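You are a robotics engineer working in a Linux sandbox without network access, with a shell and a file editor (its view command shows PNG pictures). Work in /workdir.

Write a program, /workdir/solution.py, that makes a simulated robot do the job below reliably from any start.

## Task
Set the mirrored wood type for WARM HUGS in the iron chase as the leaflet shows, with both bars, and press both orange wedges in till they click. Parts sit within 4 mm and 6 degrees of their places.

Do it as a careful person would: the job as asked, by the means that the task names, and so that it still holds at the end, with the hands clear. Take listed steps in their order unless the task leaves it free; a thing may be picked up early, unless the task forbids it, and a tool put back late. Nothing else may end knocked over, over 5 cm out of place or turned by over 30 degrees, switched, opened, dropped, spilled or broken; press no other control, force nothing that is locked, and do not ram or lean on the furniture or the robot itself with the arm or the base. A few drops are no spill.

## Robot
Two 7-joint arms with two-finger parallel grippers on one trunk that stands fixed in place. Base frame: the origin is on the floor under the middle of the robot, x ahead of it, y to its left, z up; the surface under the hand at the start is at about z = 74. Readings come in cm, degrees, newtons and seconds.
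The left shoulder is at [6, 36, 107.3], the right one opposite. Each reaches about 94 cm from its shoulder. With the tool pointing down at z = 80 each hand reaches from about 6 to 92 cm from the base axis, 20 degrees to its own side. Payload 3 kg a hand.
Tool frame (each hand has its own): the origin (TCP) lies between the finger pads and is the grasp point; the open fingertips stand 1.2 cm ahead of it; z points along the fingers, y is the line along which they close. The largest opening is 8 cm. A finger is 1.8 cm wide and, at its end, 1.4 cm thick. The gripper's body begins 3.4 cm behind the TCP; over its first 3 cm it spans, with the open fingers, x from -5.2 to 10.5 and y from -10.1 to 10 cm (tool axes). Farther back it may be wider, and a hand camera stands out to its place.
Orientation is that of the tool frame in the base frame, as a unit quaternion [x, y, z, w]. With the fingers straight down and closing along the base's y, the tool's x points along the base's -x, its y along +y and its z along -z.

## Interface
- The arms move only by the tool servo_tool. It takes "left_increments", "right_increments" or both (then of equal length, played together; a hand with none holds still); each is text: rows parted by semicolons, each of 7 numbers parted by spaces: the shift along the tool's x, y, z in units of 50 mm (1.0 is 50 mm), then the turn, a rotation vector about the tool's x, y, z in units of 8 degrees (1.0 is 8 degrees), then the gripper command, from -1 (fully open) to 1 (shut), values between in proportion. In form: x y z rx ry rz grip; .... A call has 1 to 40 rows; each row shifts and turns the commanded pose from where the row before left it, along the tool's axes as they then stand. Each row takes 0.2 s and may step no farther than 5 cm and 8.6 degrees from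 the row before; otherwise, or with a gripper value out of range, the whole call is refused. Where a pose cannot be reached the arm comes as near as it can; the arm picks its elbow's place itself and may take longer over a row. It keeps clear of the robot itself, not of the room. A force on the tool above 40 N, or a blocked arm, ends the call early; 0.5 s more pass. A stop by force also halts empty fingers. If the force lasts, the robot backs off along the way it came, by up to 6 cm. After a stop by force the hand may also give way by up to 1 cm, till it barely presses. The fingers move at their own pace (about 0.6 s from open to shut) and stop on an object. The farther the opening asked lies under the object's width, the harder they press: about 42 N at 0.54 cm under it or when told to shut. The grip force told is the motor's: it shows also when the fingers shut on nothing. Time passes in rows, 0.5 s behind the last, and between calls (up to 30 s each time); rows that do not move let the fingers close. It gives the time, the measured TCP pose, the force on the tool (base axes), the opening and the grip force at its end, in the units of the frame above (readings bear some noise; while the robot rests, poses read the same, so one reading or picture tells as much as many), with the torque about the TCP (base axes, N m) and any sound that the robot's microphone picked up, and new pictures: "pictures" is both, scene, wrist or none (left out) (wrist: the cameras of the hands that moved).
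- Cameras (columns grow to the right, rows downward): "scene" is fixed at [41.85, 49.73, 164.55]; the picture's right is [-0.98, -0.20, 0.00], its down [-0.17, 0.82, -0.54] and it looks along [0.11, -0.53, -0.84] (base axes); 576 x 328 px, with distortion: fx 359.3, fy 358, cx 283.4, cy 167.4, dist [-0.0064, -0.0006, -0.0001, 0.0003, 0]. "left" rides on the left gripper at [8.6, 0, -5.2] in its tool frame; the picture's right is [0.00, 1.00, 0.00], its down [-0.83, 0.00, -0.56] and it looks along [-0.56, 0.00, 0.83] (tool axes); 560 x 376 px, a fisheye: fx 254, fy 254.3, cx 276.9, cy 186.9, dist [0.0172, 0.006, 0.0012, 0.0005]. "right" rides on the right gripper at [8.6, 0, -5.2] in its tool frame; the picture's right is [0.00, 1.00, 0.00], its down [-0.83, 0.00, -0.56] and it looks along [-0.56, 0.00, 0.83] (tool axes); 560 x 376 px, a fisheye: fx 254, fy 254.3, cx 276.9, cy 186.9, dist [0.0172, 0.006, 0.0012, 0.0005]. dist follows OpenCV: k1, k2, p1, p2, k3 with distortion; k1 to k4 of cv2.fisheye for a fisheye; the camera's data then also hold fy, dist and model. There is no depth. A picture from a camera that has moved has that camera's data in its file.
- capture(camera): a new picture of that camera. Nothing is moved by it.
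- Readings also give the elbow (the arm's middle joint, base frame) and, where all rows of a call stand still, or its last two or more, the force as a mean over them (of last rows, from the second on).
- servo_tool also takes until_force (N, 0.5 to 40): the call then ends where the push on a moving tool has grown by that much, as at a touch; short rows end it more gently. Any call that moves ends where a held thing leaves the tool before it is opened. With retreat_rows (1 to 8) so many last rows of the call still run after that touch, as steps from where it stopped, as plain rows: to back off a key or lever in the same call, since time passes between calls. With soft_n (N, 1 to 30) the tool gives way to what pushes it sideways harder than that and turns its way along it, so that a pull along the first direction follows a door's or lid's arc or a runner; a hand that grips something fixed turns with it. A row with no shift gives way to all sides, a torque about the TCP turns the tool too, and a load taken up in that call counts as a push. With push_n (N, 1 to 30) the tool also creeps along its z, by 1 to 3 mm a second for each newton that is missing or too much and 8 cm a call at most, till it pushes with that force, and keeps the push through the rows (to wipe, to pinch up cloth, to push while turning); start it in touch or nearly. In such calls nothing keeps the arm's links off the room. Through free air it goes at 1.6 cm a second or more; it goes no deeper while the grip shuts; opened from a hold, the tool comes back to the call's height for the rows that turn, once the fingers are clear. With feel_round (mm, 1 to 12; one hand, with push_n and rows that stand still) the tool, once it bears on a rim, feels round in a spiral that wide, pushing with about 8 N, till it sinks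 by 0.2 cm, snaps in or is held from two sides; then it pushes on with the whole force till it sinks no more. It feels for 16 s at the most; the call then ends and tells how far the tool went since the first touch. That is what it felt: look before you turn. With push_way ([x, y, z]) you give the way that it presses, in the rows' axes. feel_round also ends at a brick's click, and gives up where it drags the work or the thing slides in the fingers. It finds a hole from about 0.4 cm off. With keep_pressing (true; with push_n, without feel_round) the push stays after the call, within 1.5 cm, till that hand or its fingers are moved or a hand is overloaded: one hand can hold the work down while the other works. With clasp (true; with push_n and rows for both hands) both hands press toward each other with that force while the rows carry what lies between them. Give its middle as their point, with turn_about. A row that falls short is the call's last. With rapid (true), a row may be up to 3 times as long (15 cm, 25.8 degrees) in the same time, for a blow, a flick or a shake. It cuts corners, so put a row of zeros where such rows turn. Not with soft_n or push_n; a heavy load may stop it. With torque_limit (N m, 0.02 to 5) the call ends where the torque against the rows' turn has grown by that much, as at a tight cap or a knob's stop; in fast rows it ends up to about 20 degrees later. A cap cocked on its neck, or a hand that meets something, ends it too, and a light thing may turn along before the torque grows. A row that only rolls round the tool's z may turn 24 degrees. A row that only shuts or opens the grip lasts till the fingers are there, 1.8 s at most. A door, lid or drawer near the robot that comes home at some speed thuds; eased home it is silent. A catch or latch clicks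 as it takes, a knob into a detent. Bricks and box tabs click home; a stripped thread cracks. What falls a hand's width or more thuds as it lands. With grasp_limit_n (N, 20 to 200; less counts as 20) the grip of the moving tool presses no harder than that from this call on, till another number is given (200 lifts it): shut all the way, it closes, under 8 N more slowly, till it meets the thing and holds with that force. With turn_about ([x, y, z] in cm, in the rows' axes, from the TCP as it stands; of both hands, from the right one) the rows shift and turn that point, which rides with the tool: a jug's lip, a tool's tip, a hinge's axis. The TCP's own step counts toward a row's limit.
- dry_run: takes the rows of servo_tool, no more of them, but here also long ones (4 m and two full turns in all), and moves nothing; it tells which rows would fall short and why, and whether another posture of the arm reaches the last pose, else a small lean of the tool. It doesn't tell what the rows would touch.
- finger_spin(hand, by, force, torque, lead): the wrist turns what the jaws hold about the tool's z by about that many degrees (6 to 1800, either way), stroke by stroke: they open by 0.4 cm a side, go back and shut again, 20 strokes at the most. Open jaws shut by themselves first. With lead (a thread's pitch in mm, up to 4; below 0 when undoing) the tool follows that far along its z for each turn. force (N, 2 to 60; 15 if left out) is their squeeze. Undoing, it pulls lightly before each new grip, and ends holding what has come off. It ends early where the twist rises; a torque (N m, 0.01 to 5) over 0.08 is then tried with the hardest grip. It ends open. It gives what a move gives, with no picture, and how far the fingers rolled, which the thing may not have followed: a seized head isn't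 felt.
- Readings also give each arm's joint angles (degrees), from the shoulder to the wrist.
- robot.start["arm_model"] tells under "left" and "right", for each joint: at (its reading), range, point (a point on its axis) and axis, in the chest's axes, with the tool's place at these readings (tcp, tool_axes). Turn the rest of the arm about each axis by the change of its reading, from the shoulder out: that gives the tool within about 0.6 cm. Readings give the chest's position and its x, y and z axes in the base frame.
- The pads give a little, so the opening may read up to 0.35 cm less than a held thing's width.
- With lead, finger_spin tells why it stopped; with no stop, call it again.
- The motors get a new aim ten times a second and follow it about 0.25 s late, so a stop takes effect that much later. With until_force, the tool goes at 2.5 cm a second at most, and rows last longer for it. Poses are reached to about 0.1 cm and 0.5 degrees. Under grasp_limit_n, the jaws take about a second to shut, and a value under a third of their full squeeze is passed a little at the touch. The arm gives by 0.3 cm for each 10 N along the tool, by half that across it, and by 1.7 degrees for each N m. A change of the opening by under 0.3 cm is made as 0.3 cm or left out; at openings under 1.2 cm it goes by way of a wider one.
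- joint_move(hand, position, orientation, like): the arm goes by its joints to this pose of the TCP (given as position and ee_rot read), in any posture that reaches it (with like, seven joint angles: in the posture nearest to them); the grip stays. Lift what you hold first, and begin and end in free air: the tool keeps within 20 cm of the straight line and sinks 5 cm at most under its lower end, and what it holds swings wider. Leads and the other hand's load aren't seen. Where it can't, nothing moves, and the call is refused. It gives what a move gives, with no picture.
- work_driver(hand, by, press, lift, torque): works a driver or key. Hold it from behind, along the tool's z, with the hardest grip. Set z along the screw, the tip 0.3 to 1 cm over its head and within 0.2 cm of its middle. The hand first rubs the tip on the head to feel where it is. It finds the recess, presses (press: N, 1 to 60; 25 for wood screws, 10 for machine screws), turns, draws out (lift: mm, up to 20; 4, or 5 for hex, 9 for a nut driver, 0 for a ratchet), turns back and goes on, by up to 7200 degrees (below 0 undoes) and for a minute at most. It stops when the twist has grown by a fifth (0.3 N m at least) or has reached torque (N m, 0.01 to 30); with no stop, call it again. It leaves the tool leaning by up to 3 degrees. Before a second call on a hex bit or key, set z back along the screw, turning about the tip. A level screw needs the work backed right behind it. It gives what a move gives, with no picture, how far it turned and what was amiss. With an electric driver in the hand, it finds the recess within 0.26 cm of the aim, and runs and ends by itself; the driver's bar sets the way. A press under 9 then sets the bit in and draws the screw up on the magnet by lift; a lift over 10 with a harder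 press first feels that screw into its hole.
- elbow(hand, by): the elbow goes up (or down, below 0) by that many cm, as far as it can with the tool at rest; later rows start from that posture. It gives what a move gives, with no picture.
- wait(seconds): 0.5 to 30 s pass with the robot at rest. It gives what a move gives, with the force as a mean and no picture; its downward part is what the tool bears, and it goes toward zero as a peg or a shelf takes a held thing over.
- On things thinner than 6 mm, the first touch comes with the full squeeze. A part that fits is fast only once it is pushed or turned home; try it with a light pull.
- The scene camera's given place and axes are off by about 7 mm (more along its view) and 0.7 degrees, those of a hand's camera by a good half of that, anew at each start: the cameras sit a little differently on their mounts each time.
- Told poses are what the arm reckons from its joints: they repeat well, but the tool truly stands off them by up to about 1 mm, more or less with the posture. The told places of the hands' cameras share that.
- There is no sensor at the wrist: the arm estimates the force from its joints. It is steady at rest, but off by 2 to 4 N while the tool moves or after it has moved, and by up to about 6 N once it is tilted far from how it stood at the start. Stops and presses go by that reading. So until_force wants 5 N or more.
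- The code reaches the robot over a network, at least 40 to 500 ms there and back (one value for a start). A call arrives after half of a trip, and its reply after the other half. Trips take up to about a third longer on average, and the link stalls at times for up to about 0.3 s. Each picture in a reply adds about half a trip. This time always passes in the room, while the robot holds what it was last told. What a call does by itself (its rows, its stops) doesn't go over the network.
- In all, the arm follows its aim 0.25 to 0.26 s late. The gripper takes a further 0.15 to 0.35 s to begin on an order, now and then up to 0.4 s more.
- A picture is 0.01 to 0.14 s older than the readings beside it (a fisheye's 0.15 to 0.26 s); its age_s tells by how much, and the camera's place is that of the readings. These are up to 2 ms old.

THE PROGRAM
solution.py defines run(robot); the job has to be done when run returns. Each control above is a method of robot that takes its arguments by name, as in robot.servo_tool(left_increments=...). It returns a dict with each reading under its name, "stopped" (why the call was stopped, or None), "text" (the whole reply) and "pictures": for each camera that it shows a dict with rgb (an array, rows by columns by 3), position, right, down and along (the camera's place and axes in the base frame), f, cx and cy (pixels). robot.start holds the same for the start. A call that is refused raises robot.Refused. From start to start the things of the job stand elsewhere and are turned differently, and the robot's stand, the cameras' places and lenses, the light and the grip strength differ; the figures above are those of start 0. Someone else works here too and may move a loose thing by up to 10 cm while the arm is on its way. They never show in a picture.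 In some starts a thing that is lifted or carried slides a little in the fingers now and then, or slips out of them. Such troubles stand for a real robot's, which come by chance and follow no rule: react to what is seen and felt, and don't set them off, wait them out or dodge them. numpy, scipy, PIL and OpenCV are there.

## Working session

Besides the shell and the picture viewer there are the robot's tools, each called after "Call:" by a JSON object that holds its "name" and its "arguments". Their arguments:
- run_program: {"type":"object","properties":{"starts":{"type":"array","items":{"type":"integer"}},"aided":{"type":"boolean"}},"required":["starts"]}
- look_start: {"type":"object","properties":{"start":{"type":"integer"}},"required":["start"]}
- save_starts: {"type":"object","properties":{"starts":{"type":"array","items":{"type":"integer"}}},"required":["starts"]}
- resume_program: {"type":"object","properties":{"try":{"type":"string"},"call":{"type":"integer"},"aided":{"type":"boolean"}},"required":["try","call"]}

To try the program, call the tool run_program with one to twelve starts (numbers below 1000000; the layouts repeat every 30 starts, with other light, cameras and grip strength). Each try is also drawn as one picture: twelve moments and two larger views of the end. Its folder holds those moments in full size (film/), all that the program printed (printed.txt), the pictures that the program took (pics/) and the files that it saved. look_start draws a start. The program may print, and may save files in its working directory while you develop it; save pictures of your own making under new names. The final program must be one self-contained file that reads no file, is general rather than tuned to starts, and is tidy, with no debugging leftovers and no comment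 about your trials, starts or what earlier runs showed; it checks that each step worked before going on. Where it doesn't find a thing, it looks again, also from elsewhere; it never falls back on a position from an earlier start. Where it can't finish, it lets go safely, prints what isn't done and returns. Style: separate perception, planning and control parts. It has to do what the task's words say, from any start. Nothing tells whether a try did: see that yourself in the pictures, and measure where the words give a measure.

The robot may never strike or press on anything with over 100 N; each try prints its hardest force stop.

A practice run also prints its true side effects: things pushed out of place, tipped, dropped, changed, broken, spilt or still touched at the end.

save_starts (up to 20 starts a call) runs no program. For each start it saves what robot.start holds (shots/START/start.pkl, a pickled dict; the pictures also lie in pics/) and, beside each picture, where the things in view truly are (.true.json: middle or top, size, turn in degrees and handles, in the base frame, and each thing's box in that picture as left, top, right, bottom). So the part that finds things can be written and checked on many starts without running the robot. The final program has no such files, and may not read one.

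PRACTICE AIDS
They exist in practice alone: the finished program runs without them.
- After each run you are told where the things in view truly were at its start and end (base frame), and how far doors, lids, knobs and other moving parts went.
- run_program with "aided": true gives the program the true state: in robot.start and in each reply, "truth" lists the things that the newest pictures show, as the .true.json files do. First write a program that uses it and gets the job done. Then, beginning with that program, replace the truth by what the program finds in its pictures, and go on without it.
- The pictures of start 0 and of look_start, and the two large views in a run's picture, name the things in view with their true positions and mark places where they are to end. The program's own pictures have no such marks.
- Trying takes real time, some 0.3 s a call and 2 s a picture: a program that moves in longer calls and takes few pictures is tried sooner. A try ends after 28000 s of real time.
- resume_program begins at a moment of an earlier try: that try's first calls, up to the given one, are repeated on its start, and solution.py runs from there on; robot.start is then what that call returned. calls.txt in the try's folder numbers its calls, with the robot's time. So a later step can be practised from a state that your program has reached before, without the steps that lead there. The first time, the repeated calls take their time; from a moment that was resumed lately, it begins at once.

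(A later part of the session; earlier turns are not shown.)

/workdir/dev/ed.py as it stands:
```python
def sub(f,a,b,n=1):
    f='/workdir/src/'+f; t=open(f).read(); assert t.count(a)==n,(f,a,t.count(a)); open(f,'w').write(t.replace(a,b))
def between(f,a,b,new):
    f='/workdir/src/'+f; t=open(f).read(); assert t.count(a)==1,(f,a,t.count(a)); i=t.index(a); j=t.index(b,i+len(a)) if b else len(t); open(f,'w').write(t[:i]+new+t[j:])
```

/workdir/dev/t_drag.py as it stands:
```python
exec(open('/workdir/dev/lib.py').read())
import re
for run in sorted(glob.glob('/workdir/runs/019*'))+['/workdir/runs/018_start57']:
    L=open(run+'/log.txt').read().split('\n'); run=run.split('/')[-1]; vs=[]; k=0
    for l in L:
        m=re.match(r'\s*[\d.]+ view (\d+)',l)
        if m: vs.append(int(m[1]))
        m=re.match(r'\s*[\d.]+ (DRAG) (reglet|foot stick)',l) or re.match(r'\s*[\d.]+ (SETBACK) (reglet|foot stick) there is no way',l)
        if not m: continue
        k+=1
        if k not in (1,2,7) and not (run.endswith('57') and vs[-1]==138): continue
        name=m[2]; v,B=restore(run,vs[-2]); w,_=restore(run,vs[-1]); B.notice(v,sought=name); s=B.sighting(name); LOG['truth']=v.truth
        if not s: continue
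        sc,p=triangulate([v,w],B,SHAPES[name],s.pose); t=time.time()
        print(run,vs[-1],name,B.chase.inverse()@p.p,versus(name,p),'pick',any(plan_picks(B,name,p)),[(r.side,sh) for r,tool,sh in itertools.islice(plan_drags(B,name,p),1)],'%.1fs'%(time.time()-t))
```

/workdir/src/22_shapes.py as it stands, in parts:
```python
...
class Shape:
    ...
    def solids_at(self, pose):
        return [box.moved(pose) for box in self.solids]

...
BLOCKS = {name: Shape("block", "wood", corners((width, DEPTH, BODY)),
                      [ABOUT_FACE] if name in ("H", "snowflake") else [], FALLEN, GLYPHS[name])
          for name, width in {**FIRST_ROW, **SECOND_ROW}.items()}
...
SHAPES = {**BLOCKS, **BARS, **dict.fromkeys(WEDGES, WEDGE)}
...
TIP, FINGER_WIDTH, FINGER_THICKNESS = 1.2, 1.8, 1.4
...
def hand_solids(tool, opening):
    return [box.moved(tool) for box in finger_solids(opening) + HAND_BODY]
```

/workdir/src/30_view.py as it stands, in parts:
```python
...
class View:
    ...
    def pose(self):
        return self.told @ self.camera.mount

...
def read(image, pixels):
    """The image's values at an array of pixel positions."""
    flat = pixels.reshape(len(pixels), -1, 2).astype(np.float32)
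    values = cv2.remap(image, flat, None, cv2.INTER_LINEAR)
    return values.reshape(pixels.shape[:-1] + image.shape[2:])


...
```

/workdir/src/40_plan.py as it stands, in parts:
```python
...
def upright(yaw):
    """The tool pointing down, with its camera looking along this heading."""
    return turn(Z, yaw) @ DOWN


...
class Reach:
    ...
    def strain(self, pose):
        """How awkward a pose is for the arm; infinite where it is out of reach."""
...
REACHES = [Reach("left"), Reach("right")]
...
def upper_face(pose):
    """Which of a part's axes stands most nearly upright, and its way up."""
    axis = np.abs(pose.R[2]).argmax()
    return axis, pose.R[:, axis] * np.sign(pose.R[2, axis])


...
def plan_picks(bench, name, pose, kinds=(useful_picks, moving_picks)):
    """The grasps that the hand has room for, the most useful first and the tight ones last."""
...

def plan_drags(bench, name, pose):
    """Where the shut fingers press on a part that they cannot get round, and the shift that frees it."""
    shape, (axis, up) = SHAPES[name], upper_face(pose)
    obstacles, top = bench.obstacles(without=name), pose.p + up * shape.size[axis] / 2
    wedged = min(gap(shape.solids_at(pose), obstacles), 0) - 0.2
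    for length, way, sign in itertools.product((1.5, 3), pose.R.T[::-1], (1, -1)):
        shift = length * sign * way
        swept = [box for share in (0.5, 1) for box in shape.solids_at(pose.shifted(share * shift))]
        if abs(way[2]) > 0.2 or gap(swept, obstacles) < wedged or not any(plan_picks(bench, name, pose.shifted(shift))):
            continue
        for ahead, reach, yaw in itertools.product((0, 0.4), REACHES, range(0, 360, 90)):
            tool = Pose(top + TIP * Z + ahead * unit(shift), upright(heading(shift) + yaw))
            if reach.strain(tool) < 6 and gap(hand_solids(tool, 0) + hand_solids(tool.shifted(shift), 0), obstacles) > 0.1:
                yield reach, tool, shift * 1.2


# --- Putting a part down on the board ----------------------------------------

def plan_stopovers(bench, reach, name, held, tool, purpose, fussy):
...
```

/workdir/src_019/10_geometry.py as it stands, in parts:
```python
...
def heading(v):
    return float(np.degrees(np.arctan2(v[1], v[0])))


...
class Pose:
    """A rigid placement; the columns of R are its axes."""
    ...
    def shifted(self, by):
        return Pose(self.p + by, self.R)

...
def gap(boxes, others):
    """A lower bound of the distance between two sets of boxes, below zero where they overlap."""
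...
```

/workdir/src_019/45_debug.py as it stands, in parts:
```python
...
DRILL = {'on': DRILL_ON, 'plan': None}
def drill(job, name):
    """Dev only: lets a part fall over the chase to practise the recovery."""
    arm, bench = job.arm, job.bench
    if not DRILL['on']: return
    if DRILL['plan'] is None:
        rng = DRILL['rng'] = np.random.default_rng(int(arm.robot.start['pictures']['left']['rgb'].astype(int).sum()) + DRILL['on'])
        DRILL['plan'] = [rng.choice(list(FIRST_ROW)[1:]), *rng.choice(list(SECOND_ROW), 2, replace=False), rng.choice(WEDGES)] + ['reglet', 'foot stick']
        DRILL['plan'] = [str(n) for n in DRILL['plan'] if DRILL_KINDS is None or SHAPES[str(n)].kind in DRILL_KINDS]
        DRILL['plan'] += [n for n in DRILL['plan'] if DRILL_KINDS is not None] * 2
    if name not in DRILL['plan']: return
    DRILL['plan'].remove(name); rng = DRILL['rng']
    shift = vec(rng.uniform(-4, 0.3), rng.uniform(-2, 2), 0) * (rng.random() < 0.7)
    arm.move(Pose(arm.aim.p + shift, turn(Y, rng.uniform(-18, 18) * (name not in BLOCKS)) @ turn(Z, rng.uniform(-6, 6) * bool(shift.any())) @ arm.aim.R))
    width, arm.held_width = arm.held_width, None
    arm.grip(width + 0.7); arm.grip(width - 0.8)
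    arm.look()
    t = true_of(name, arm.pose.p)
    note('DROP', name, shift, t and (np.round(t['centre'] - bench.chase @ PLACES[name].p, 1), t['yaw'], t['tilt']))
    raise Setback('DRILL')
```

```bash
cd /workdir && python - <<'E'
exec(open('dev/ed.py').read())
between('40_plan.py','def plan_drags(','# --- Putting a part down on the board','''def plan_drags(bench, name, pose):
    """Where the shut fingers press on a part that they cannot get round, and the shift that frees it."""
    shape, (axis, up) = SHAPES[name], upper_face(pose)
    obstacles, top = bench.obstacles(without=name), pose.p + up * shape.size[axis] / 2
    ways = [sign * way for way in pose.R.T[::-1] if abs(way[2]) < 0.2 for sign in (1, -1)]
    wedged = min(gap(shape.solids_at(pose), obstacles), 0) - 0.2
    for length, way in itertools.product((1.5, 2.3, 3.5), ways):
        shift = length * way
        swept = [box for share in (0.5, 1) for box in shape.solids_at(pose.shifted(share * shift))]
        if gap(swept, obstacles) < wedged or not any(plan_picks(bench, name, pose.shifted(shift))):
            continue
        for aside, reach, yaw in itertools.product([0 * Z, *ways], REACHES, range(0, 360, 90)):
            tool = Pose(top + TIP * Z + 0.4 * aside, upright(heading(way) + yaw))
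            if reach.strain(tool) < 6 and gap(hand_solids(tool, 0) + hand_solids(tool.shifted(shift), 0), obstacles) > 0.1:
                yield reach, tool, shift + 0.3 * way


''')
sub('45_debug.py',"DRILL['plan'] += [n for n in DRILL['plan'] if DRILL_KINDS is not None] * 2","DRILL['plan'] += [n for n in DRILL['plan'] if n not in BLOCKS]")
sub('45_debug.py',"rng.uniform(-18, 18) * (name not in BLOCKS)","rng.uniform(-12, 12)")
E
python dev/t_drag.py; time python dev/t_reg.py block '017*3?' '018*'; SRC=/workdir/src_018 python - <<'E'
E
python dev/build.py drill=3
```

```text
019_start31 48 reglet [-3.95 -0.08  0.6 ] vs truth [ 0.04  0.03 -0.04] yaw -0.3 tilt 90/90 pick False [('left', array([ 1.8 , -0.04, -0.  ]))] 1.6s
019_start31 50 reglet [-3.57 -0.08  0.62] vs truth [ 0.01  0.03 -0.01] yaw -0.2 tilt 90/90 pick False [('left', array([ 1.8 , -0.04, -0.  ]))] 1.4s
019_start31 97 foot stick [-8.17 -0.84  0.22] vs truth [ 0.05  0.07 -0.03] yaw -0.1 tilt 90/90 pick False [('left', array([ 0.13, -3.8 ,  0.  ]))] 8.5s
019_start32 86 foot stick [-3.8   0.56  0.97] vs truth [ 0.07  0.1  -0.22] yaw -0.6 tilt 90/90 pick False [('left', array([0.02, 1.8 , 0.13]))] 2.6s
019_start32 88 foot stick [-3.81  0.49  1.32] vs truth [0.05 0.03 0.13] yaw -1.0 tilt 88/90 pick False [('left', array([0.03, 1.8 , 0.12]))] 1.9s
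019_start35 79 foot stick [-8.04  0.86  0.16] vs truth [ 0.08 -0.14  0.02] yaw -0.2 tilt 90/90 pick False [('left', array([-2.6 ,  0.01, -0.  ]))] 5.7s
019_start35 80 foot stick [-8.03  1.07  0.17] vs truth [0.09 0.07 0.03] yaw -0.3 tilt 90/90 pick False [('left', array([-2.6 ,  0.01, -0.  ]))] 5.8s
019_start37 50 reglet [0.03 0.49 1.28] vs truth [0.1  0.03 0.15] yaw -0.5 tilt 92/90 pick False [('left', array([-1.79,  0.14,  0.05]))] 1.4s
018_start57 52 reglet [ 3.3  -4.34  3.32] vs truth [ 0.03 -0.02  0.08] yaw -0.9 tilt 2/0 pick True [('left', array([-1.8 ,  0.03,  0.06]))] 0.0s
018_start57 135 reglet [ 3.38 -4.07  3.09] vs truth [ 0.11 -0.14 -0.15] yaw -0.4 tilt 2/0 pick True [('left', array([-1.8 ,  0.01, -0.05]))] 0.0s
018_start57 138 reglet [ 9.96 -4.48 -0.01] vs truth [ 0.19  0.06 -0.26] yaw -0.4 tilt 88/90 pick False [('left', array([-2.59, -0.16, -0.08]))] 2.3s
148 good 142 none 5 bad with 2nd look 0 bad unflagged 1 good flagged 6 score pct [0.79 0.84 0.92 0.97] err [0.1  0.15 0.29]
   017_start34 49 snowflake 0.00 err 9.00 dtilt 9 tilt 9
   018_start50 41 W 0.98 err 0.43 dtilt 2 tilt 0
   018_start50 79 U 0.00 err 9.00 dtilt 9 tilt 9
   018_start50 86 U 0.00 err 9.00 dtilt 9 tilt 9
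   018_start50 90 U 0.00 err 9.00 dtilt 9 tilt 9
   018_start53 40 W 0.00 err 9.00 dtilt 9 tilt 9
2305 lines
real	1m17.974s
user	2m26.836s
sys	0m0.377s
```

```bash
cd /workdir && ls && wc -l src/*.py && ls runs | tail -20 && grep -n "DRILL\|drill" solution.py | head
```

```text
dev
pics
runs
shots
solution.py
solution_017_final.py
src
src_014
src_016
src_017
src_018
src_019
start0
tmp
    14 src/00_head.py
   123 src/10_geometry.py
    23 src/20_kit.py
    64 src/21_glyphs.py
   139 src/22_shapes.py
   346 src/30_view.py
    88 src/31_fixtures.py
   287 src/32_parts.py
   185 src/33_bench.py
   411 src/40_plan.py
    65 src/45_debug.py
   118 src/50_control.py
   442 src/60_job.py
  2305 total
017_start40
017_start42
017_start43
017_start44
017_start45
017_start47
017_start48
017_start49
018_start50
018_start51
018_start53
018_start54
018_start56
018_start57
019_start30
019_start31
019_start32
019_start35
019_start37
019_start56
1726:DRILL = {'on': 3, 'plan': None}
1727:def drill(job, name):
1730:    if not DRILL['on']: return
1731:    if DRILL['plan'] is None:
1732:        rng = DRILL['rng'] = np.random.default_rng(int(arm.robot.start['pictures']['left']['rgb'].astype(int).sum()) + DRILL['on'])
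1733:        DRILL['plan'] = [rng.choice(list(FIRST_ROW)[1:]), *rng.choice(list(SECOND_ROW), 2, replace=False), rng.choice(WEDGES)] + ['reglet', 'foot stick']
1734:        DRILL['plan'] = [str(n) for n in DRILL['plan'] if True or SHAPES[str(n)].kind in ()]
1735:        DRILL['plan'] += [n for n in DRILL['plan'] if n not in BLOCKS]
1736:    if name not in DRILL['plan']: return
1737:    DRILL['plan'].remove(name); rng = DRILL['rng']
```

```bash
cd /workdir && cat src/00_head.py src/10_geometry.py src/20_kit.py src/22_shapes.py
```

```text
"""Sets the wood type for WARM HUGS in the iron chase and locks it with the two wedges.

Lengths are in cm and angles in degrees.  The file has five parts: the geometry of
the kit, perception, planning, control, and the job that ties them together.
"""
import itertools

import cv2
import numpy as np
from numpy.lib.stride_tricks import sliding_window_view
from scipy.optimize import linear_sum_assignment
from scipy.spatial import ConvexHull
from scipy.spatial.transform import Rotation


# =============================================================================
# Geometry
# =============================================================================

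X, Y, Z = np.eye(3)


def vec(*values):
    return np.array(values, float)


def unit(v):
    return v / (np.linalg.norm(v, axis=-1, keepdims=True) + 1e-12)


def turn(axis, angle):
    return Rotation.from_rotvec(np.asarray(axis, float) * np.radians(angle)).as_matrix()


def turn_vector(matrix):
    return Rotation.from_matrix(matrix).as_rotvec(degrees=True)


def angle_between(a, b):
    return float(np.degrees(np.arccos(np.clip(unit(a) @ unit(b), -1, 1))))


def misturn(a, b):
    """The angle between two orientations."""
    return float(np.degrees(np.arccos(np.clip((np.sum(a * b) - 1) / 2, -1, 1))))


def heading(v):
    return float(np.degrees(np.arctan2(v[1], v[0])))


def wrap(angle, period=360):
    return (angle + period / 2) % period - period / 2


def corners(size):
    return np.array(list(itertools.product((-0.5, 0.5), repeat=3))) * size


class Pose:
    """A rigid placement; the columns of R are its axes."""

    def __init__(self, p=(0, 0, 0), R=None):
        self.p = np.array(p, float)
        self.R = np.eye(3) if R is None else np.array(R, float)

    def __matmul__(self, other):
        if isinstance(other, Pose):
            return Pose(self.R @ other.p + self.p, self.R @ other.R)
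        return np.asarray(other, float) @ self.R.T + self.p

    def inverse(self):
        return Pose(-self.R.T @ self.p, self.R.T)

    def shifted(self, by):
        return Pose(self.p + by, self.R)

    def at_height(self, z):
        return Pose((self.p[0], self.p[1], z), self.R)

    def nudged(self, step):
        """Shifted by step[:3] and turned about its origin by step[3:] (radians)."""
        return Pose(self.p + step[:3], Rotation.from_rotvec(step[3:]).as_matrix() @ self.R)


class Box:
    def __init__(self, pose, size):
        self.pose, self.size = pose, np.array(size, float)

    def moved(self, frame):
        return Box(frame @ self.pose, self.size)

    def corners(self):
        return self.pose @ corners(self.size)

    def grown(self, margin):
        return Box(self.pose, self.size + 2 * np.asarray(margin))

    def covers(self, points, margin=0.0):
        """Which of the points lie over or under this box."""
        local = self.pose.inverse() @ points
        return (np.abs(local[..., :2]) < self.size[:2] / 2 + margin).all(-1)

    def blocks(self, eye, points):
        """Which of the points this box hides from the eye."""
        start = (eye - self.pose.p) @ self.pose.R
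        way = (points - eye) @ self.pose.R + 1e-9
        a, b = (-self.size / 2 - start) / way, (self.size / 2 - start) / way
        enter, leave = np.minimum(a, b).max(-1), np.maximum(a, b).min(-1)
        return (enter < leave) & (enter > 0) & (enter < 0.995)


def span(x, y, z):
    """The box between these limits on each axis."""
    limits = np.array([x, y, z], float)
    return Box(Pose(limits.mean(1)), np.ptp(limits, axis=1))


def top_of(box):
    return box.pose.p[2] + box.size[2] / 2


def gap(boxes, others):
    """A lower bound of the distance between two sets of boxes, below zero where they overlap."""
    (here, a, size_a), (there, b, size_b) = (
        [np.array(column) for column in zip(*((box.pose.p, box.pose.R.T, box.size) for box in group))]
        for group in (boxes, others))
    a, b = np.broadcast_arrays(a[:, None], b[None])
    crossed = np.cross(a[:, :, :, None], b[:, :, None]).reshape(*a.shape[:2], 9, 3)
    crossed = np.where(np.linalg.norm(crossed, axis=-1, keepdims=True) > 1e-3, unit(crossed), a[:, :, :1])
    axes = np.concatenate([a, b, crossed], axis=2)
    reach = sum((np.abs(axes @ frame.swapaxes(-1, -2)) * size[..., None, :]).sum(-1)
                for frame, size in ((a, size_a[:, None]), (b, size_b[None]))) / 2
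    apart = np.abs((axes * (there[None] - here[:, None])[:, :, None]).sum(-1))
    return float((apart - reach).max(-1).min())


# =============================================================================
# The kit and the form on the leaflet
#
# A part's x is its width or length, its y points to the head of the form and its z up.
# The chase's origin is the middle of its bed; its x points to the head rail.
# =============================================================================

DEPTH, BODY, RELIEF = 3.6, 2.1, 0.2
BAR = (15.4, 1.2, 1.7)
RAIL, BED, BOARD = 1.2, 0.4, 0.6
TABLE_HEIGHT = 74.0  # roughly, until it has been felt
INNER, OUTER = (5.6, 7.8), (6.9, 9.1)
RIBS = (-6.4, -2.1, 2.1, 6.4)

# The rows from left to right, as the type lies mirrored in the chase, with their widths.
FIRST_ROW = {"heart": 2.2, "M": 3.6, "R": 2.6, "A": 3.0, "W": 4.0}
SECOND_ROW = {"snowflake": 3.2, "S": 2.1, "G": 2.7, "U": 2.5, "H": 2.9, "fir": 2.0}

LEAFLET_SIZE, LEAFLET_LEAN = (42.0, 31.0), 31.0
LEAFLET_PANEL = (8.6, 6.2)
LEAFLET_PANELS = [(14.7, 19.2), (4.7, 19.2), (-5.2, 19.2), (-15.4, 19.2),
                  (14.7, 5.9), (4.7, 5.9), (-5.2, 7.2), (-15.4, 6.5)]

def edge_samples(a, b, first, second, step=0.25, margin=0.15):
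    """Rows of point, direction and the two faces' normals along the edge from a to b."""
    a, b = np.asarray(a, float), np.asarray(b, float)
    length = np.linalg.norm(b - a)
    count = max(1, int(round((length - 2 * margin) / step)) + 1)
    along = np.linspace(margin, length - margin, count) if count > 1 else vec(length / 2)
    way = (b - a) / length
    return np.hstack([a + along[:, None] * way, np.tile(np.r_[way, first, second], (count, 1))])


def solid_edges(vertices):
    planes = np.unique(ConvexHull(vertices).equations.round(6) + 0.0, axis=0)
    touching = np.abs(vertices @ planes[:, :3].T + planes[:, 3]) < 1e-4
    rows = []
    for i, j in itertools.combinations(range(len(planes)), 2):
        ends = vertices[touching[:, i] & touching[:, j]]
        if len(ends) == 2:
            rows.append(edge_samples(*ends, planes[i, :3], planes[j, :3]))
    return np.vstack(rows)


def outline_edges(loops, height):
    rows = []
    for index, loop in enumerate(loops):
        after = np.roll(loop, -1, axis=0)
        area = np.sum(loop[:, 0] * after[:, 1] - loop[:, 1] * after[:, 0])
        outward = np.sign(area) * (1 if index == 0 else -1)
        for a, b in zip(loop, after):
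            if np.linalg.norm(b - a) > 0.12:
                side = unit(np.cross(np.r_[b - a, 0], Z)) * outward
                rows.append(edge_samples((*a, height), (*b, height), Z, side, 0.2, 0.08))
    return np.vstack(rows)


class Shape:
    """A convex part: its corners, its edges and, on a block, the raised glyph.

    Its twins are the turns that leave it looking the same, its stances the ways it can lie.
    """

    def __init__(self, kind, colour, vertices, twins, stances, glyph=None):
        self.kind, self.colour, self.vertices = kind, colour, vertices
        self.twins, self.stances = [np.eye(3), *twins], [np.eye(3), *stances]
        self.size = np.ptp(vertices, axis=0)
        self.edges = solid_edges(vertices)
        self.solids = [Box(Pose(), self.size)]
        self.loops = []
        if glyph:
            self.loops = [np.array([pair.split(",") for pair in loop.split()], float) / 100
                          for loop in glyph.split("/")]
            self.outline = outline_edges(self.loops, BODY / 2 + RELIEF)
            limits = zip(self.loops[0].min(0), self.loops[0].max(0))
            self.solids.append(span(*limits, (BODY / 2, BODY / 2 + RELIEF)))

    def solids_at(self, pose):
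        return [box.moved(pose) for box in self.solids]

    def resting(self, place, R, ground):
        """The pose with these axes whose lowest corner touches the ground."""
        return Pose((place[0], place[1], ground - (self.vertices @ R.T)[:, 2].min()), R)

    def levelled(self, R):
        """The orientation nearest to R in which the part lies on a level surface."""
        lying = [turn(Z, heading((R @ twin.T @ stance.T)[:, 0])) @ stance @ twin
                 for stance in self.stances for twin in self.twins]
        return min(lying, key=lambda other: misturn(other, R))

    def twin_near(self, pose, R):
        """The same placement, described with the axes that are nearest to R."""
        return Pose(pose.p, min((pose.R @ twin for twin in self.twins), key=lambda other: misturn(other, R)))


ABOUT_FACE, UPSIDE_DOWN = turn(Z, 180), turn(X, 180)
FALLEN = [turn(X, 90), turn(X, -90), turn(Y, 90), turn(Y, -90), UPSIDE_DOWN]
BLOCKS = {name: Shape("block", "wood", corners((width, DEPTH, BODY)),
                      [ABOUT_FACE] if name in ("H", "snowflake") else [], FALLEN, GLYPHS[name])
          for name, width in {**FIRST_ROW, **SECOND_ROW}.items()}
BARS = {name: Shape("bar", colour, corners(BAR), [ABOUT_FACE, UPSIDE_DOWN, turn(Y, 180)], [turn(X, 90)])
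        for name, colour in (("reglet", "brown"), ("foot stick", "blue"))}
WEDGE_CORNERS = np.array([(x, side * half, z) for x in (-1.8, 1.8) for side in (-1, 1)
                          for half, z in ((0.7, 1.0), (0.7, -0.1), (0.4, -1.0))])
WEDGE = Shape("wedge", "orange", WEDGE_CORNERS, [ABOUT_FACE], [turn(X, 90), turn(X, 72), turn(Y, 90), UPSIDE_DOWN])
WEDGES = ["left wedge", "right wedge"]
SHAPES = {**BLOCKS, **BARS, **dict.fromkeys(WEDGES, WEDGE)}


def lay_out_form():
    """Each part's place in the chase, in the order of the leaflet's steps."""
    places, upright = {}, turn(Z, -90)
    head = INNER[0]
    for row, bar in ((FIRST_ROW, "reglet"), (SECOND_ROW, "foot stick")):
        left = INNER[1]
        for name, width in row.items():
            places[name] = Pose((head - DEPTH / 2, left - width / 2, BODY / 2), upright)
            left -= width
        places[bar] = Pose((head - DEPTH - BAR[1] / 2, 0, BAR[2] / 2), upright)
        head -= DEPTH + BAR[1]
    for name, y in zip(WEDGES, (np.mean(RIBS[2:]), np.mean(RIBS[:2]))):
        places[name] = Pose(((head - INNER[0]) / 2, y, WEDGE.size[2] / 2), upright)
    return places


def chase_model():
    """The solids of the chase and the upper edges of its rails."""
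    (ix, iy), (ox, oy) = INNER, OUTER
    solids = [span((-ox, ox), (-oy, oy), (-BED, 0))]
    solids += [span((-ix, 0.6 - ix), (y - 0.25, y + 0.25), (0, RAIL)) for y in RIBS]
    edges = []
    for s in (-1, 1):
        solids += [span((s * ix, s * ox), (-oy, oy), (0, RAIL)),
                   span((-ox, ox), (s * iy, s * oy), (0, RAIL))]
        for x, y, out in ((ox, oy, s), (ix, iy, -s)):
            edges += [edge_samples((s * x, -y, RAIL), (s * x, y, RAIL), Z, out * X, 0.4),
                      edge_samples((-x, s * y, RAIL), (x, s * y, RAIL), Z, out * Y, 0.4)]
    return solids, np.vstack(edges)


PLACES = lay_out_form()
CHASE_SOLIDS, CHASE_EDGES = chase_model()

HAND_BODY = [span((-2.3, 2.3), (-10.2, 10.2), (-11, -3.4)),
             span((2.3, 9.4), (-2.5, 2.5), (-11, -4.8)),
             span((9.4, 11.2), (-2.5, 2.5), (-11, -6.0)),
             span((-5.3, -2.3), (-5, 5), (-11, -4.5)),
             span((-7, 7), (-7, 7), (-30, -11))]
TIP, FINGER_WIDTH, FINGER_THICKNESS = 1.2, 1.8, 1.4


def finger_solids(opening):
    half = opening / 2
    return [box for s in (-1, 1) for box in (
        span((-FINGER_WIDTH / 2, FINGER_WIDTH / 2), (s * half, s * (half + FINGER_THICKNESS + 0.05)), (-0.6, TIP)),
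        span((-1.2, 1.2), (s * (half + 0.3), s * (half + 2.9)), (-3.4, -0.6)))]


def hand_solids(tool, opening):
    return [box.moved(tool) for box in finger_solids(opening) + HAND_BODY]
```

```bash
cd /workdir && cat src/60_job.py
```

```text
# =============================================================================
# The job
# =============================================================================

TRIES_PER_PART = 14
TRIES_PER_PART = 18 if DRILL['on'] else TRIES_PER_PART  #dbg
HARDEST_PRESS = 33
MOST_WINDING = 45


class Job:
    def __init__(self, robot):
        self.sounds = []
        self.arms = {reach.side: Arm(robot, reach, self.sounds) for reach in REACHES}
        self.bench = self.arm = self.held = None

    # --- Getting about ---

    def use(self, reach):
        """Makes this the working arm; the other one gets out of the way."""
        if self.arm and self.arm.reach is not reach:
            self.park()
        self.arm = self.arms[reach.side]
        return self.arm

    def route(self, arm, goal):
        return plan_route(self.bench, arm.reach, arm.aim, goal, max(arm.asked, arm.opening), arm.load)

    def travel(self, goal, arm=None):
        arm = arm or self.arm
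        way = self.route(arm, goal)
        if not way:
            raise Setback("there is no clear way")
        arm.move(*way, step=3.0 if arm.load else 4.5)

    def reachable(self, reach, goal, *onward):
        arm = self.use(reach)
        way = self.route(arm, goal)
        return bool(way) and arm.can_follow([*way, *onward])

    def park(self, arm=None):
        """Goes up and back from the leaflet before it swings aside."""
        arm = arm or self.arm
        x, y, z = arm.aim.p
        self.travel(Pose((min(x, self.bench.board.pose.p[0] + 5), y, max(z, self.bench.height + 16)), arm.aim.R), arm)
        if not arm.swing_to_park():
            self.travel(arm.reach.park, arm)

    def look_from(self, reach, pose):
        arm = self.use(reach)
        arm.asked = WIDEST
        if arm.winding > MOST_WINDING:
            self.park()
        self.travel(pose)
        return arm.look()

    # --- Learning the bench ---

    def first_look(self):
        """Finds the board, the chase and the leaflet from high up."""
        views = []
        for places in (((40, 22, 98), (60, 22, 103)), ((36, 16, 106), (54, 16, 108)), ((48, 34, 104),)):
            for arm in self.arms.values():
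                arm.move(arm.reach.park)
            for arm in self.arms.values():
                for x, y, z in places:
                    arm.move(Pose((x, y * arm.reach.sign, z), upright(0)))
                    views.append(arm.look())
                arm.move(arm.reach.park)
            self.bench = find_bench(views, TABLE_HEIGHT)
            if self.bench:
                return views
        raise Setback("the board, the chase or the leaflet is not to be seen")

    def calibrate(self, reach, touch):
        """Learns how the camera sits from views of the chase, whose height is felt."""
        bench = self.bench
        views = [self.look_from(reach, pose) for pose in plan_calibration(bench, reach)]
        if touch:
            bench.chase, _ = calibrate(views, bench.chase, 0.3)
            spot = Pose(bench.chase @ vec(0, 2 * reach.sign, TIP), upright(-90 * reach.sign))
            self.arm.asked = 3.0
            self.travel(spot.shifted(1.5 * Z))
            if not self.arm.feel(spot.shifted(-1.5 * Z), step=0.15, force=6):
                raise Setback("the chase's bed is not to be felt")
            bench.chase = bench.chase.at_height(self.arm.pose.p[2] - TIP - 0.05)
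            self.arm.move(spot.shifted(5 * Z))
        chase, support = calibrate(views, bench.chase, 0.01)
        note("calibrated", reach.side, chase.p, support, self.arm.camera.mount.p, turn_vector(self.arm.camera.mount.R))  #dbg
        if support < 0.4:
            raise Setback("the views of the chase do not agree")
        bench.chase = chase

    def prepare(self):
        views = self.first_look()
        nearer = sorted(REACHES, key=lambda reach: np.linalg.norm(self.bench.chase.p - reach.shoulder))
        for reach in nearer:
            self.calibrate(reach, touch=reach is nearer[0])
        surveys = sorted(plan_surveys(self.bench), key=lambda survey: survey[0] is nearer[0])
        views += [self.look_from(*survey) for survey in surveys]
        chase = self.bench.chase
        self.bench = find_bench(views, chase.p[2] - BED - BOARD) or self.bench
        self.bench.chase = chase
        for view in views:
            self.bench.notice(view)
        log_bench(self)  #dbg

    def search(self, name, near, again):
        for look in plan_search(self.bench, name, near, again):
            if self.reachable(*look):
                self.bench.notice(self.look_from(*look))
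            if self.bench.sighting(name):
                return
        raise Setback(f"the {name} is not to be seen")

    def find_chase_again(self):
        """After it has been moved: looks from higher up."""
        arm, bench = self.arm, self.bench
        self.travel(Pose(bench.chase @ vec(-6, 0, 20), upright(0)))
        view = arm.look()
        bench.chase = find_chase([view], bench.board) or bench.chase
        if not bench.track_chase(view):
            raise Setback("the chase is not to be seen")

    def locate(self, name, again):
        """The part's pose as a close view shows it; after a setback, a view from another side."""
        bench, shape = self.bench, SHAPES[name]
        near = bench.chase.p
        for _ in range(4):
            if not bench.sighting(name):
                self.search(name, near, again)
            pose = bench.sighting(name).guesses[shape][0][1]
            near, pick = pose.p, next(plan_picks(bench, name, pose), None)
            looks = (look for look in plan_looks(bench, shape, pose, pick) if self.reachable(*look))
            choices = list(itertools.islice(looks, 1 + again % 4))
            if not choices:
                raise Setback(f"there is no close view of the {name}")
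            earlier = bench.sightings[:]
            view = self.look_from(*choices[-1])
            bench.notice(view, sought=name)
            found = bench.sighting(name)
            log_sighting(name, found)  #dbg
            if found and found not in earlier:
                score, pose = found.guesses[shape][0]
                if found.detail > CLOSE + (0 if np.linalg.norm(pose.p - near) < 1.5 else 2):
                    return self.look_again(found, view, pick) if bench.may_lean(shape, score, pose) else pose
            else:
                again += 1
        raise Setback(f"the {name} is not to be made out")

    def look_again(self, sighting, view, pick):
        """The part's pose as this view and one from another side show it."""
        shape = SHAPES[sighting.name]
        score, pose = sighting.guesses[shape][0]
        looks = (look for look in plan_looks(self.bench, shape, pose, pick, view) if self.reachable(*look))
        views = [view] + [self.look_from(*look) for look in itertools.islice(looks, 1)]
        fit_score, pose = triangulate(views, self.bench, shape, pose)
        note("TWO", sighting.name, fit_score, pose.p, versus(sighting.name, pose))  #dbg
        sighting.shape, sighting.pose = shape, pose
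        sighting.guesses[shape].insert(0, (score, pose))
        return pose

    # --- Handling a part ---

    def take(self, name, pick):
        arm = self.use(pick.reach)
        arm.asked = pick.opening
        self.travel(pick.tool.shifted(2.2 * Z))
        if arm.feel(pick.tool, step=0.4) > 0.25:
            raise Setback(f"the fingers met something at the {name}")
        if not arm.clasp(pick.width, 1.5 if pick.purpose == "move" else 0.2):
            raise Setback(f"the fingers missed the {name}")
        self.bench.forget(name)
        self.hold(name, arm.pose.inverse() @ pick.tool @ pick.held)
        arm.move(arm.aim.at_height(self.bench.height + CARRY_HEIGHT), step=1.5)

    def hold(self, name, held):
        self.bench.in_hand, self.held = name, held
        self.arm.load = SHAPES[name].solids_at(held)

    def let_go(self, spare, lying):
        """Opens the fingers and lifts the hand off the part, which is expected to lie so."""
        arm, name = self.arm, self.bench.in_hand
        self.bench.in_hand = None
        self.bench.expect(name, lying)
        arm.release(spare)
        arm.move(arm.aim.shifted(1.5 * Z), arm.aim.at_height(max(arm.aim.p[2] + 2, lying.p[2] + 5.5)), step=1.0)

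    def check_hold(self, view):
        """Measures how the part sits between the fingers; false if that is not to be made out."""
        name = self.bench.in_hand
        score, held = measure_held(view, SHAPES[name], self.held)
        log_hold(self, name, score, held)  #dbg
        made_out = score > LEAST_SCORE[SHAPES[name].kind] - 0.05
        if made_out:
            self.hold(name, held)
            view.load = SHAPES[name].solids_at(view.tool @ held)
        return made_out

    def put_down(self, purpose="move"):
        """Leaves the held part on a free spot of the board."""
        arm, name = self.arm, self.bench.in_hand
        self.check_hold(arm.look())
        stops = itertools.chain.from_iterable(
            itertools.islice(plan_stopovers(self.bench, arm.reach, name, self.held, arm.aim, purpose, fussy), 8)
            for fussy in (True, False))
        goal, lying = next((stop for stop in stops if self.reachable(arm.reach, stop[0])), (None, None))
        if goal is None:
            raise Setback(f"there is no room for the {name}")
        self.travel(goal.shifted(2.5 * Z))
        arm.feel(goal.shifted(-0.05 * Z), step=0.25, force=6)
        self.let_go(0.8, lying)

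    def drag(self, name, pose):
        """Presses lightly on a part that cannot be taken and pulls it out."""
        drags = itertools.islice(plan_drags(self.bench, name, pose), 8)
        reach, tool, shift = next((drag for drag in drags if self.reachable(*drag[:2])), (None,) * 3)
        if reach is None:
            raise Setback(f"there is no way to take the {name}")
        note("DRAG", name, reach.side, tool.p, shift)  #dbg
        arm = self.use(reach)
        arm.asked = 0.0
        self.travel(tool.shifted(1.5 * Z))
        if not arm.feel(tool.shifted(-0.7 * Z), step=0.15, force=6):
            raise Setback(f"the fingers missed the {name}")
        arm.push(arm.aim.shifted(-0.2 * Z), step=0.1)
        arm.push(arm.aim.shifted(shift), step=0.2)
        self.bench.expect(name, pose.shifted(shift))
        arm.move(arm.aim.shifted(4 * Z), step=1.0)

    def roll_over(self):
        """A bar that lies on its side is passed to the other hand, which holds it upright."""
        giver, name = self.arm, self.bench.in_hand
        taker = next(arm for arm in self.arms.values() if arm is not giver)
        self.travel(plan_handover(self.bench, giver.reach, taker.reach, self.held)[0])
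        self.check_hold(giver.look())
        _, taking, held = plan_handover(self.bench, giver.reach, taker.reach, self.held)
        ready = taking @ Pose((2, 0, -5))
        try:
            taker.asked = BAR[1] + 2.4
            taker.move(ready.shifted(15 * taker.reach.sign * Y), ready)
            taker.move(taking @ Pose((0, 0, -2.5)), step=1.5)
            if taker.feel(taking, step=0.4) > 0.25 or not taker.clasp(BAR[1], 0.25):
                raise Setback(f"the other hand missed the {name}")
            giver.release(2.0)
            self.arm, giver, taker = taker, taker, giver
            self.hold(name, held)
        finally:
            taker.release(2.0)
            clear = taker.aim @ Pose((0, 0, -5))
            taker.move(clear, clear.shifted(15 * taker.reach.sign * Y), step=3.0)
            self.park(taker)
        self.travel(Pose(giver.aim.p - 5 * Z, upright(-90 * giver.reach.sign)))
        self.put_down()

    def set_in_chase(self):
        arm, bench, name = self.arm, self.bench, self.bench.in_hand
        for _ in range(3):
            above = next(plan_settings(bench, arm.reach, name, self.held))[0][1]
            square = bench.chase.R @ PLACES[name].R @ setting_axes(arm.reach, name).T
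            self.travel(Pose(above.p, square).at_height(bench.height + CARRY_HEIGHT))
            drill(self, name)  #dbg
            view = arm.look()
            if not self.check_hold(view) or not sits_well(arm.reach, name, self.held):
                raise Setback(f"the {name} sits badly in the fingers")
            if not bench.track_chase(view):
                self.find_chase_again()
            elif any(map(self.bring_home, plan_settings(bench, arm.reach, name, self.held))):
                pose = arm.pose @ self.held
                self.let_go(0.5, pose)
                return self.slide_home(name, pose) if name in BARS else self.check_setting(name)
        raise Setback(f"the {name} does not go in")

    def bring_home(self, legs):
        """False if the part lands on something on its way down; it is then lifted off again."""
        arm, above = self.arm, legs[0][1]
        arm.move(above, step=1.0)
        for kind, goal in legs[1:]:
            if kind == "push":
                arm.push(goal, step=0.1)
            elif arm.feel(goal, step=0.25) > 0.3:
                arm.move(arm.aim.at_height(above.p[2]), step=0.5)
                return False
        if legs[-1][0] == "push":
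            arm.push(Pose(arm.pose.p - self.bench.chase.R @ vec(0.05, 0.06, 0), arm.aim.R), step=0.1)
        return True

    def slide_home(self, name, pose):
        arm, clear = self.arm, self.bench.chase.p[2] + 5
        arm.asked = 0.0
        for start, stop in plan_strokes(self.bench, arm.reach, name, pose):
            arm.move(start.at_height(arm.aim.p[2]), start.at_height(clear - 0.5), step=3.0)
            if arm.feel(start, step=0.4) > 0.25:
                raise Setback(f"the fingers met something beside the {name}")
            arm.push(stop, step=0.1)
            away = stop.shifted(0.5 * unit(start.p - stop.p))
            arm.move(away, away.at_height(clear), step=0.5)
        self.check_setting(name)

    def check_setting(self, name):
        """Looks whether the part just let go lies at its place."""
        arm, bench, shape = self.arm, self.bench, SHAPES[name]
        place = bench.chase @ PLACES[name]
        arm.asked = WIDEST
        arm.move(Pose(place.p + 9 * Z + X, upright(0)) if name in BARS else arm.aim.at_height(place.p[2] + 6.5))
        view = arm.look()
        bench.track_chase(view)
        score, pose = measure(view, bench, shape, bench.chase @ PLACES[name])
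        log_setting(bench, name, score, pose)  #dbg
        if score < LEAST_SCORE[shape.kind] + 0.1 or not bench.seat(name, pose):
            raise Setback(f"the {name} is not at its place yet")

    def advance(self, name, again):
        """Takes the part one step on: into the chase, or to where and how it can be set from."""
        pose = self.locate(name, again)
        if self.bench.seat(name, pose):
            return None
        if self.bench.needs_sliding(name, pose) and again % 4 < 3:
            return self.slide_home(name, pose)
        for pick in itertools.islice(plan_picks(self.bench, name, pose), 12):
            home = self.bench.chase @ PLACES[name] @ pick.held.inverse()
            onward = [pose.shifted(5 * Z) for pose in (pick.tool, home)] + [home] if pick.purpose == "set" else []
            if self.reachable(pick.reach, pick.tool, *onward):
                break
        else:
            return self.drag(name, pose)
        note("PICK", name, pick.reach.side, pick.purpose, pick.tool.p, lean_and_yaw(pick.tool.R), pick.cost)  #dbg
        if pick.purpose == "move":
            self.bench.awkward.append((name, pose))
        self.take(name, pick)
        if pick.purpose == "set":
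            self.set_in_chase()
        elif pick.purpose == "roll":
            self.roll_over()
        else:
            self.put_down(pick.purpose)

    def recover(self):
        """Gets the hand empty and clear."""
        arm, bench, name = self.arm, self.bench, self.bench.in_hand
        if name and arm.opening > arm.asked + 0.3:
            arm.held_width = arm.opening
            try:
                return self.put_down()
            except Setback:
                if arm.opening > arm.asked + 0.3:
                    arm.held_width = None
                    arm.feel(arm.aim.at_height(bench.height + TIP + 0.3), step=0.4, force=6)
        if bench.in_hand:
            pose = arm.pose @ self.held
            self.let_go(1.0, SHAPES[name].resting(pose.p, SHAPES[name].levelled(pose.R), bench.ground(pose.p)))
        else:
            arm.release(0.6)
            arm.move(arm.aim.at_height(max(arm.aim.p[2], bench.height + TRAVEL_HEIGHT)), step=1.5)

    def set_parts(self, names, tries):
        """Sets the parts in this order."""
        setbacks = 0
        while name := next((name for name in names if name not in self.bench.form), None):
            tries[name] += 1
            if tries[name] > TRIES_PER_PART:
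                raise Setback(f"the {name} could not be set")
            try:
                self.advance(name, setbacks)
                setbacks = 0
            except Setback as setback:
                print(f"{name}: {setback}")
                note("SETBACK", name, setback)  #dbg
                setbacks += 1
                self.recover()

    def inspect(self):
        """Looks over the type from above; a block that is not at its place counts as loose again."""
        bench = self.bench
        reach = min(REACHES, key=lambda reach: np.linalg.norm(bench.chase.p - reach.shoulder))
        view = self.look_from(reach, Pose(bench.chase @ vec(3, 0, 12), upright(0)))
        bench.track_chase(view)
        for name in [name for name in bench.form if name in BLOCKS]:
            expected = bench.chase @ bench.form.pop(name)
            score, pose = measure(view, bench, SHAPES[name], expected)
            log_setting(bench, name, score, pose)  #dbg
            if score < LEAST_SCORE[SHAPES[name].kind] or not bench.seat(name, pose):
                bench.expect(name, pose)

    def press(self, name):
        """Presses the wedge with the shut fingers, a little harder each time; true if it clicks."""
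        bench = self.bench
        head = Pose(bench.chase @ (bench.form[name].p + (WEDGE.size[2] / 2 + TIP) * Z - 0.1 * X),
                    bench.chase.R @ upright(0))
        arm = self.use(min(REACHES, key=lambda reach: reach.strain(head) + 2 * (reach is not self.arm.reach)))
        arm.asked = 0.0
        self.travel(head.shifted(1.5 * Z))
        arm.move(head.shifted(0.4 * Z), step=0.5)
        rest, heard = arm.force[2], self.sounds.count("snap")
        while (self.sounds.count("snap") == heard and arm.force[2] - rest < HARDEST_PRESS
               and arm.aim.p[2] > head.p[2] - 1.6):
            arm.push(arm.aim.shifted(-0.08 * Z), step=0.1)
        note("PRESSED", name, arm.force, arm.pose.p - head.p, self.sounds)  #dbg
        arm.push(head.shifted(0.3 * Z), step=0.04)
        arm.move(head.shifted(4 * Z), step=1.0)
        return self.sounds.count("snap") > heard

    def clicked(self):
        return self.sounds.count("snap") - self.sounds.count("pop")

    def complete(self, names, tries):
        while not all(name in self.bench.form for name in names):
            self.set_parts(names, tries)
            self.inspect()

    def work(self):
        self.prepare()
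        tries = dict.fromkeys(PLACES, 0)
        self.complete(list(PLACES)[:-len(WEDGES)], tries)
        for _ in range(3):
            self.complete(list(PLACES), tries)
            silent = [name for name in WEDGES if self.clicked() < len(WEDGES) and not self.press(name)]
            if self.clicked() >= len(WEDGES):
                break
            for name in silent:
                self.bench.expect(name, self.bench.chase @ self.bench.form[name])
        self.inspect()

    def undone(self):
        form = self.bench.form if self.bench else {}
        jobs = [f"the {name} is not set" for name in PLACES if name not in form]
        return jobs + ["the wedges have not both clicked"] * (self.clicked() < len(WEDGES))

    def finish(self):
        if self.bench and self.arm:
            self.recover()
            self.park()


def run(robot):
    job = Job(robot)
    for step in (job.work, job.finish):
        try:
            step()
        except (Setback, robot.Refused) as trouble:
            print("Stopped:", trouble)
    print("Not done: " + "; ".join(job.undone()) if job.undone() else "The form is set and locked.")
```

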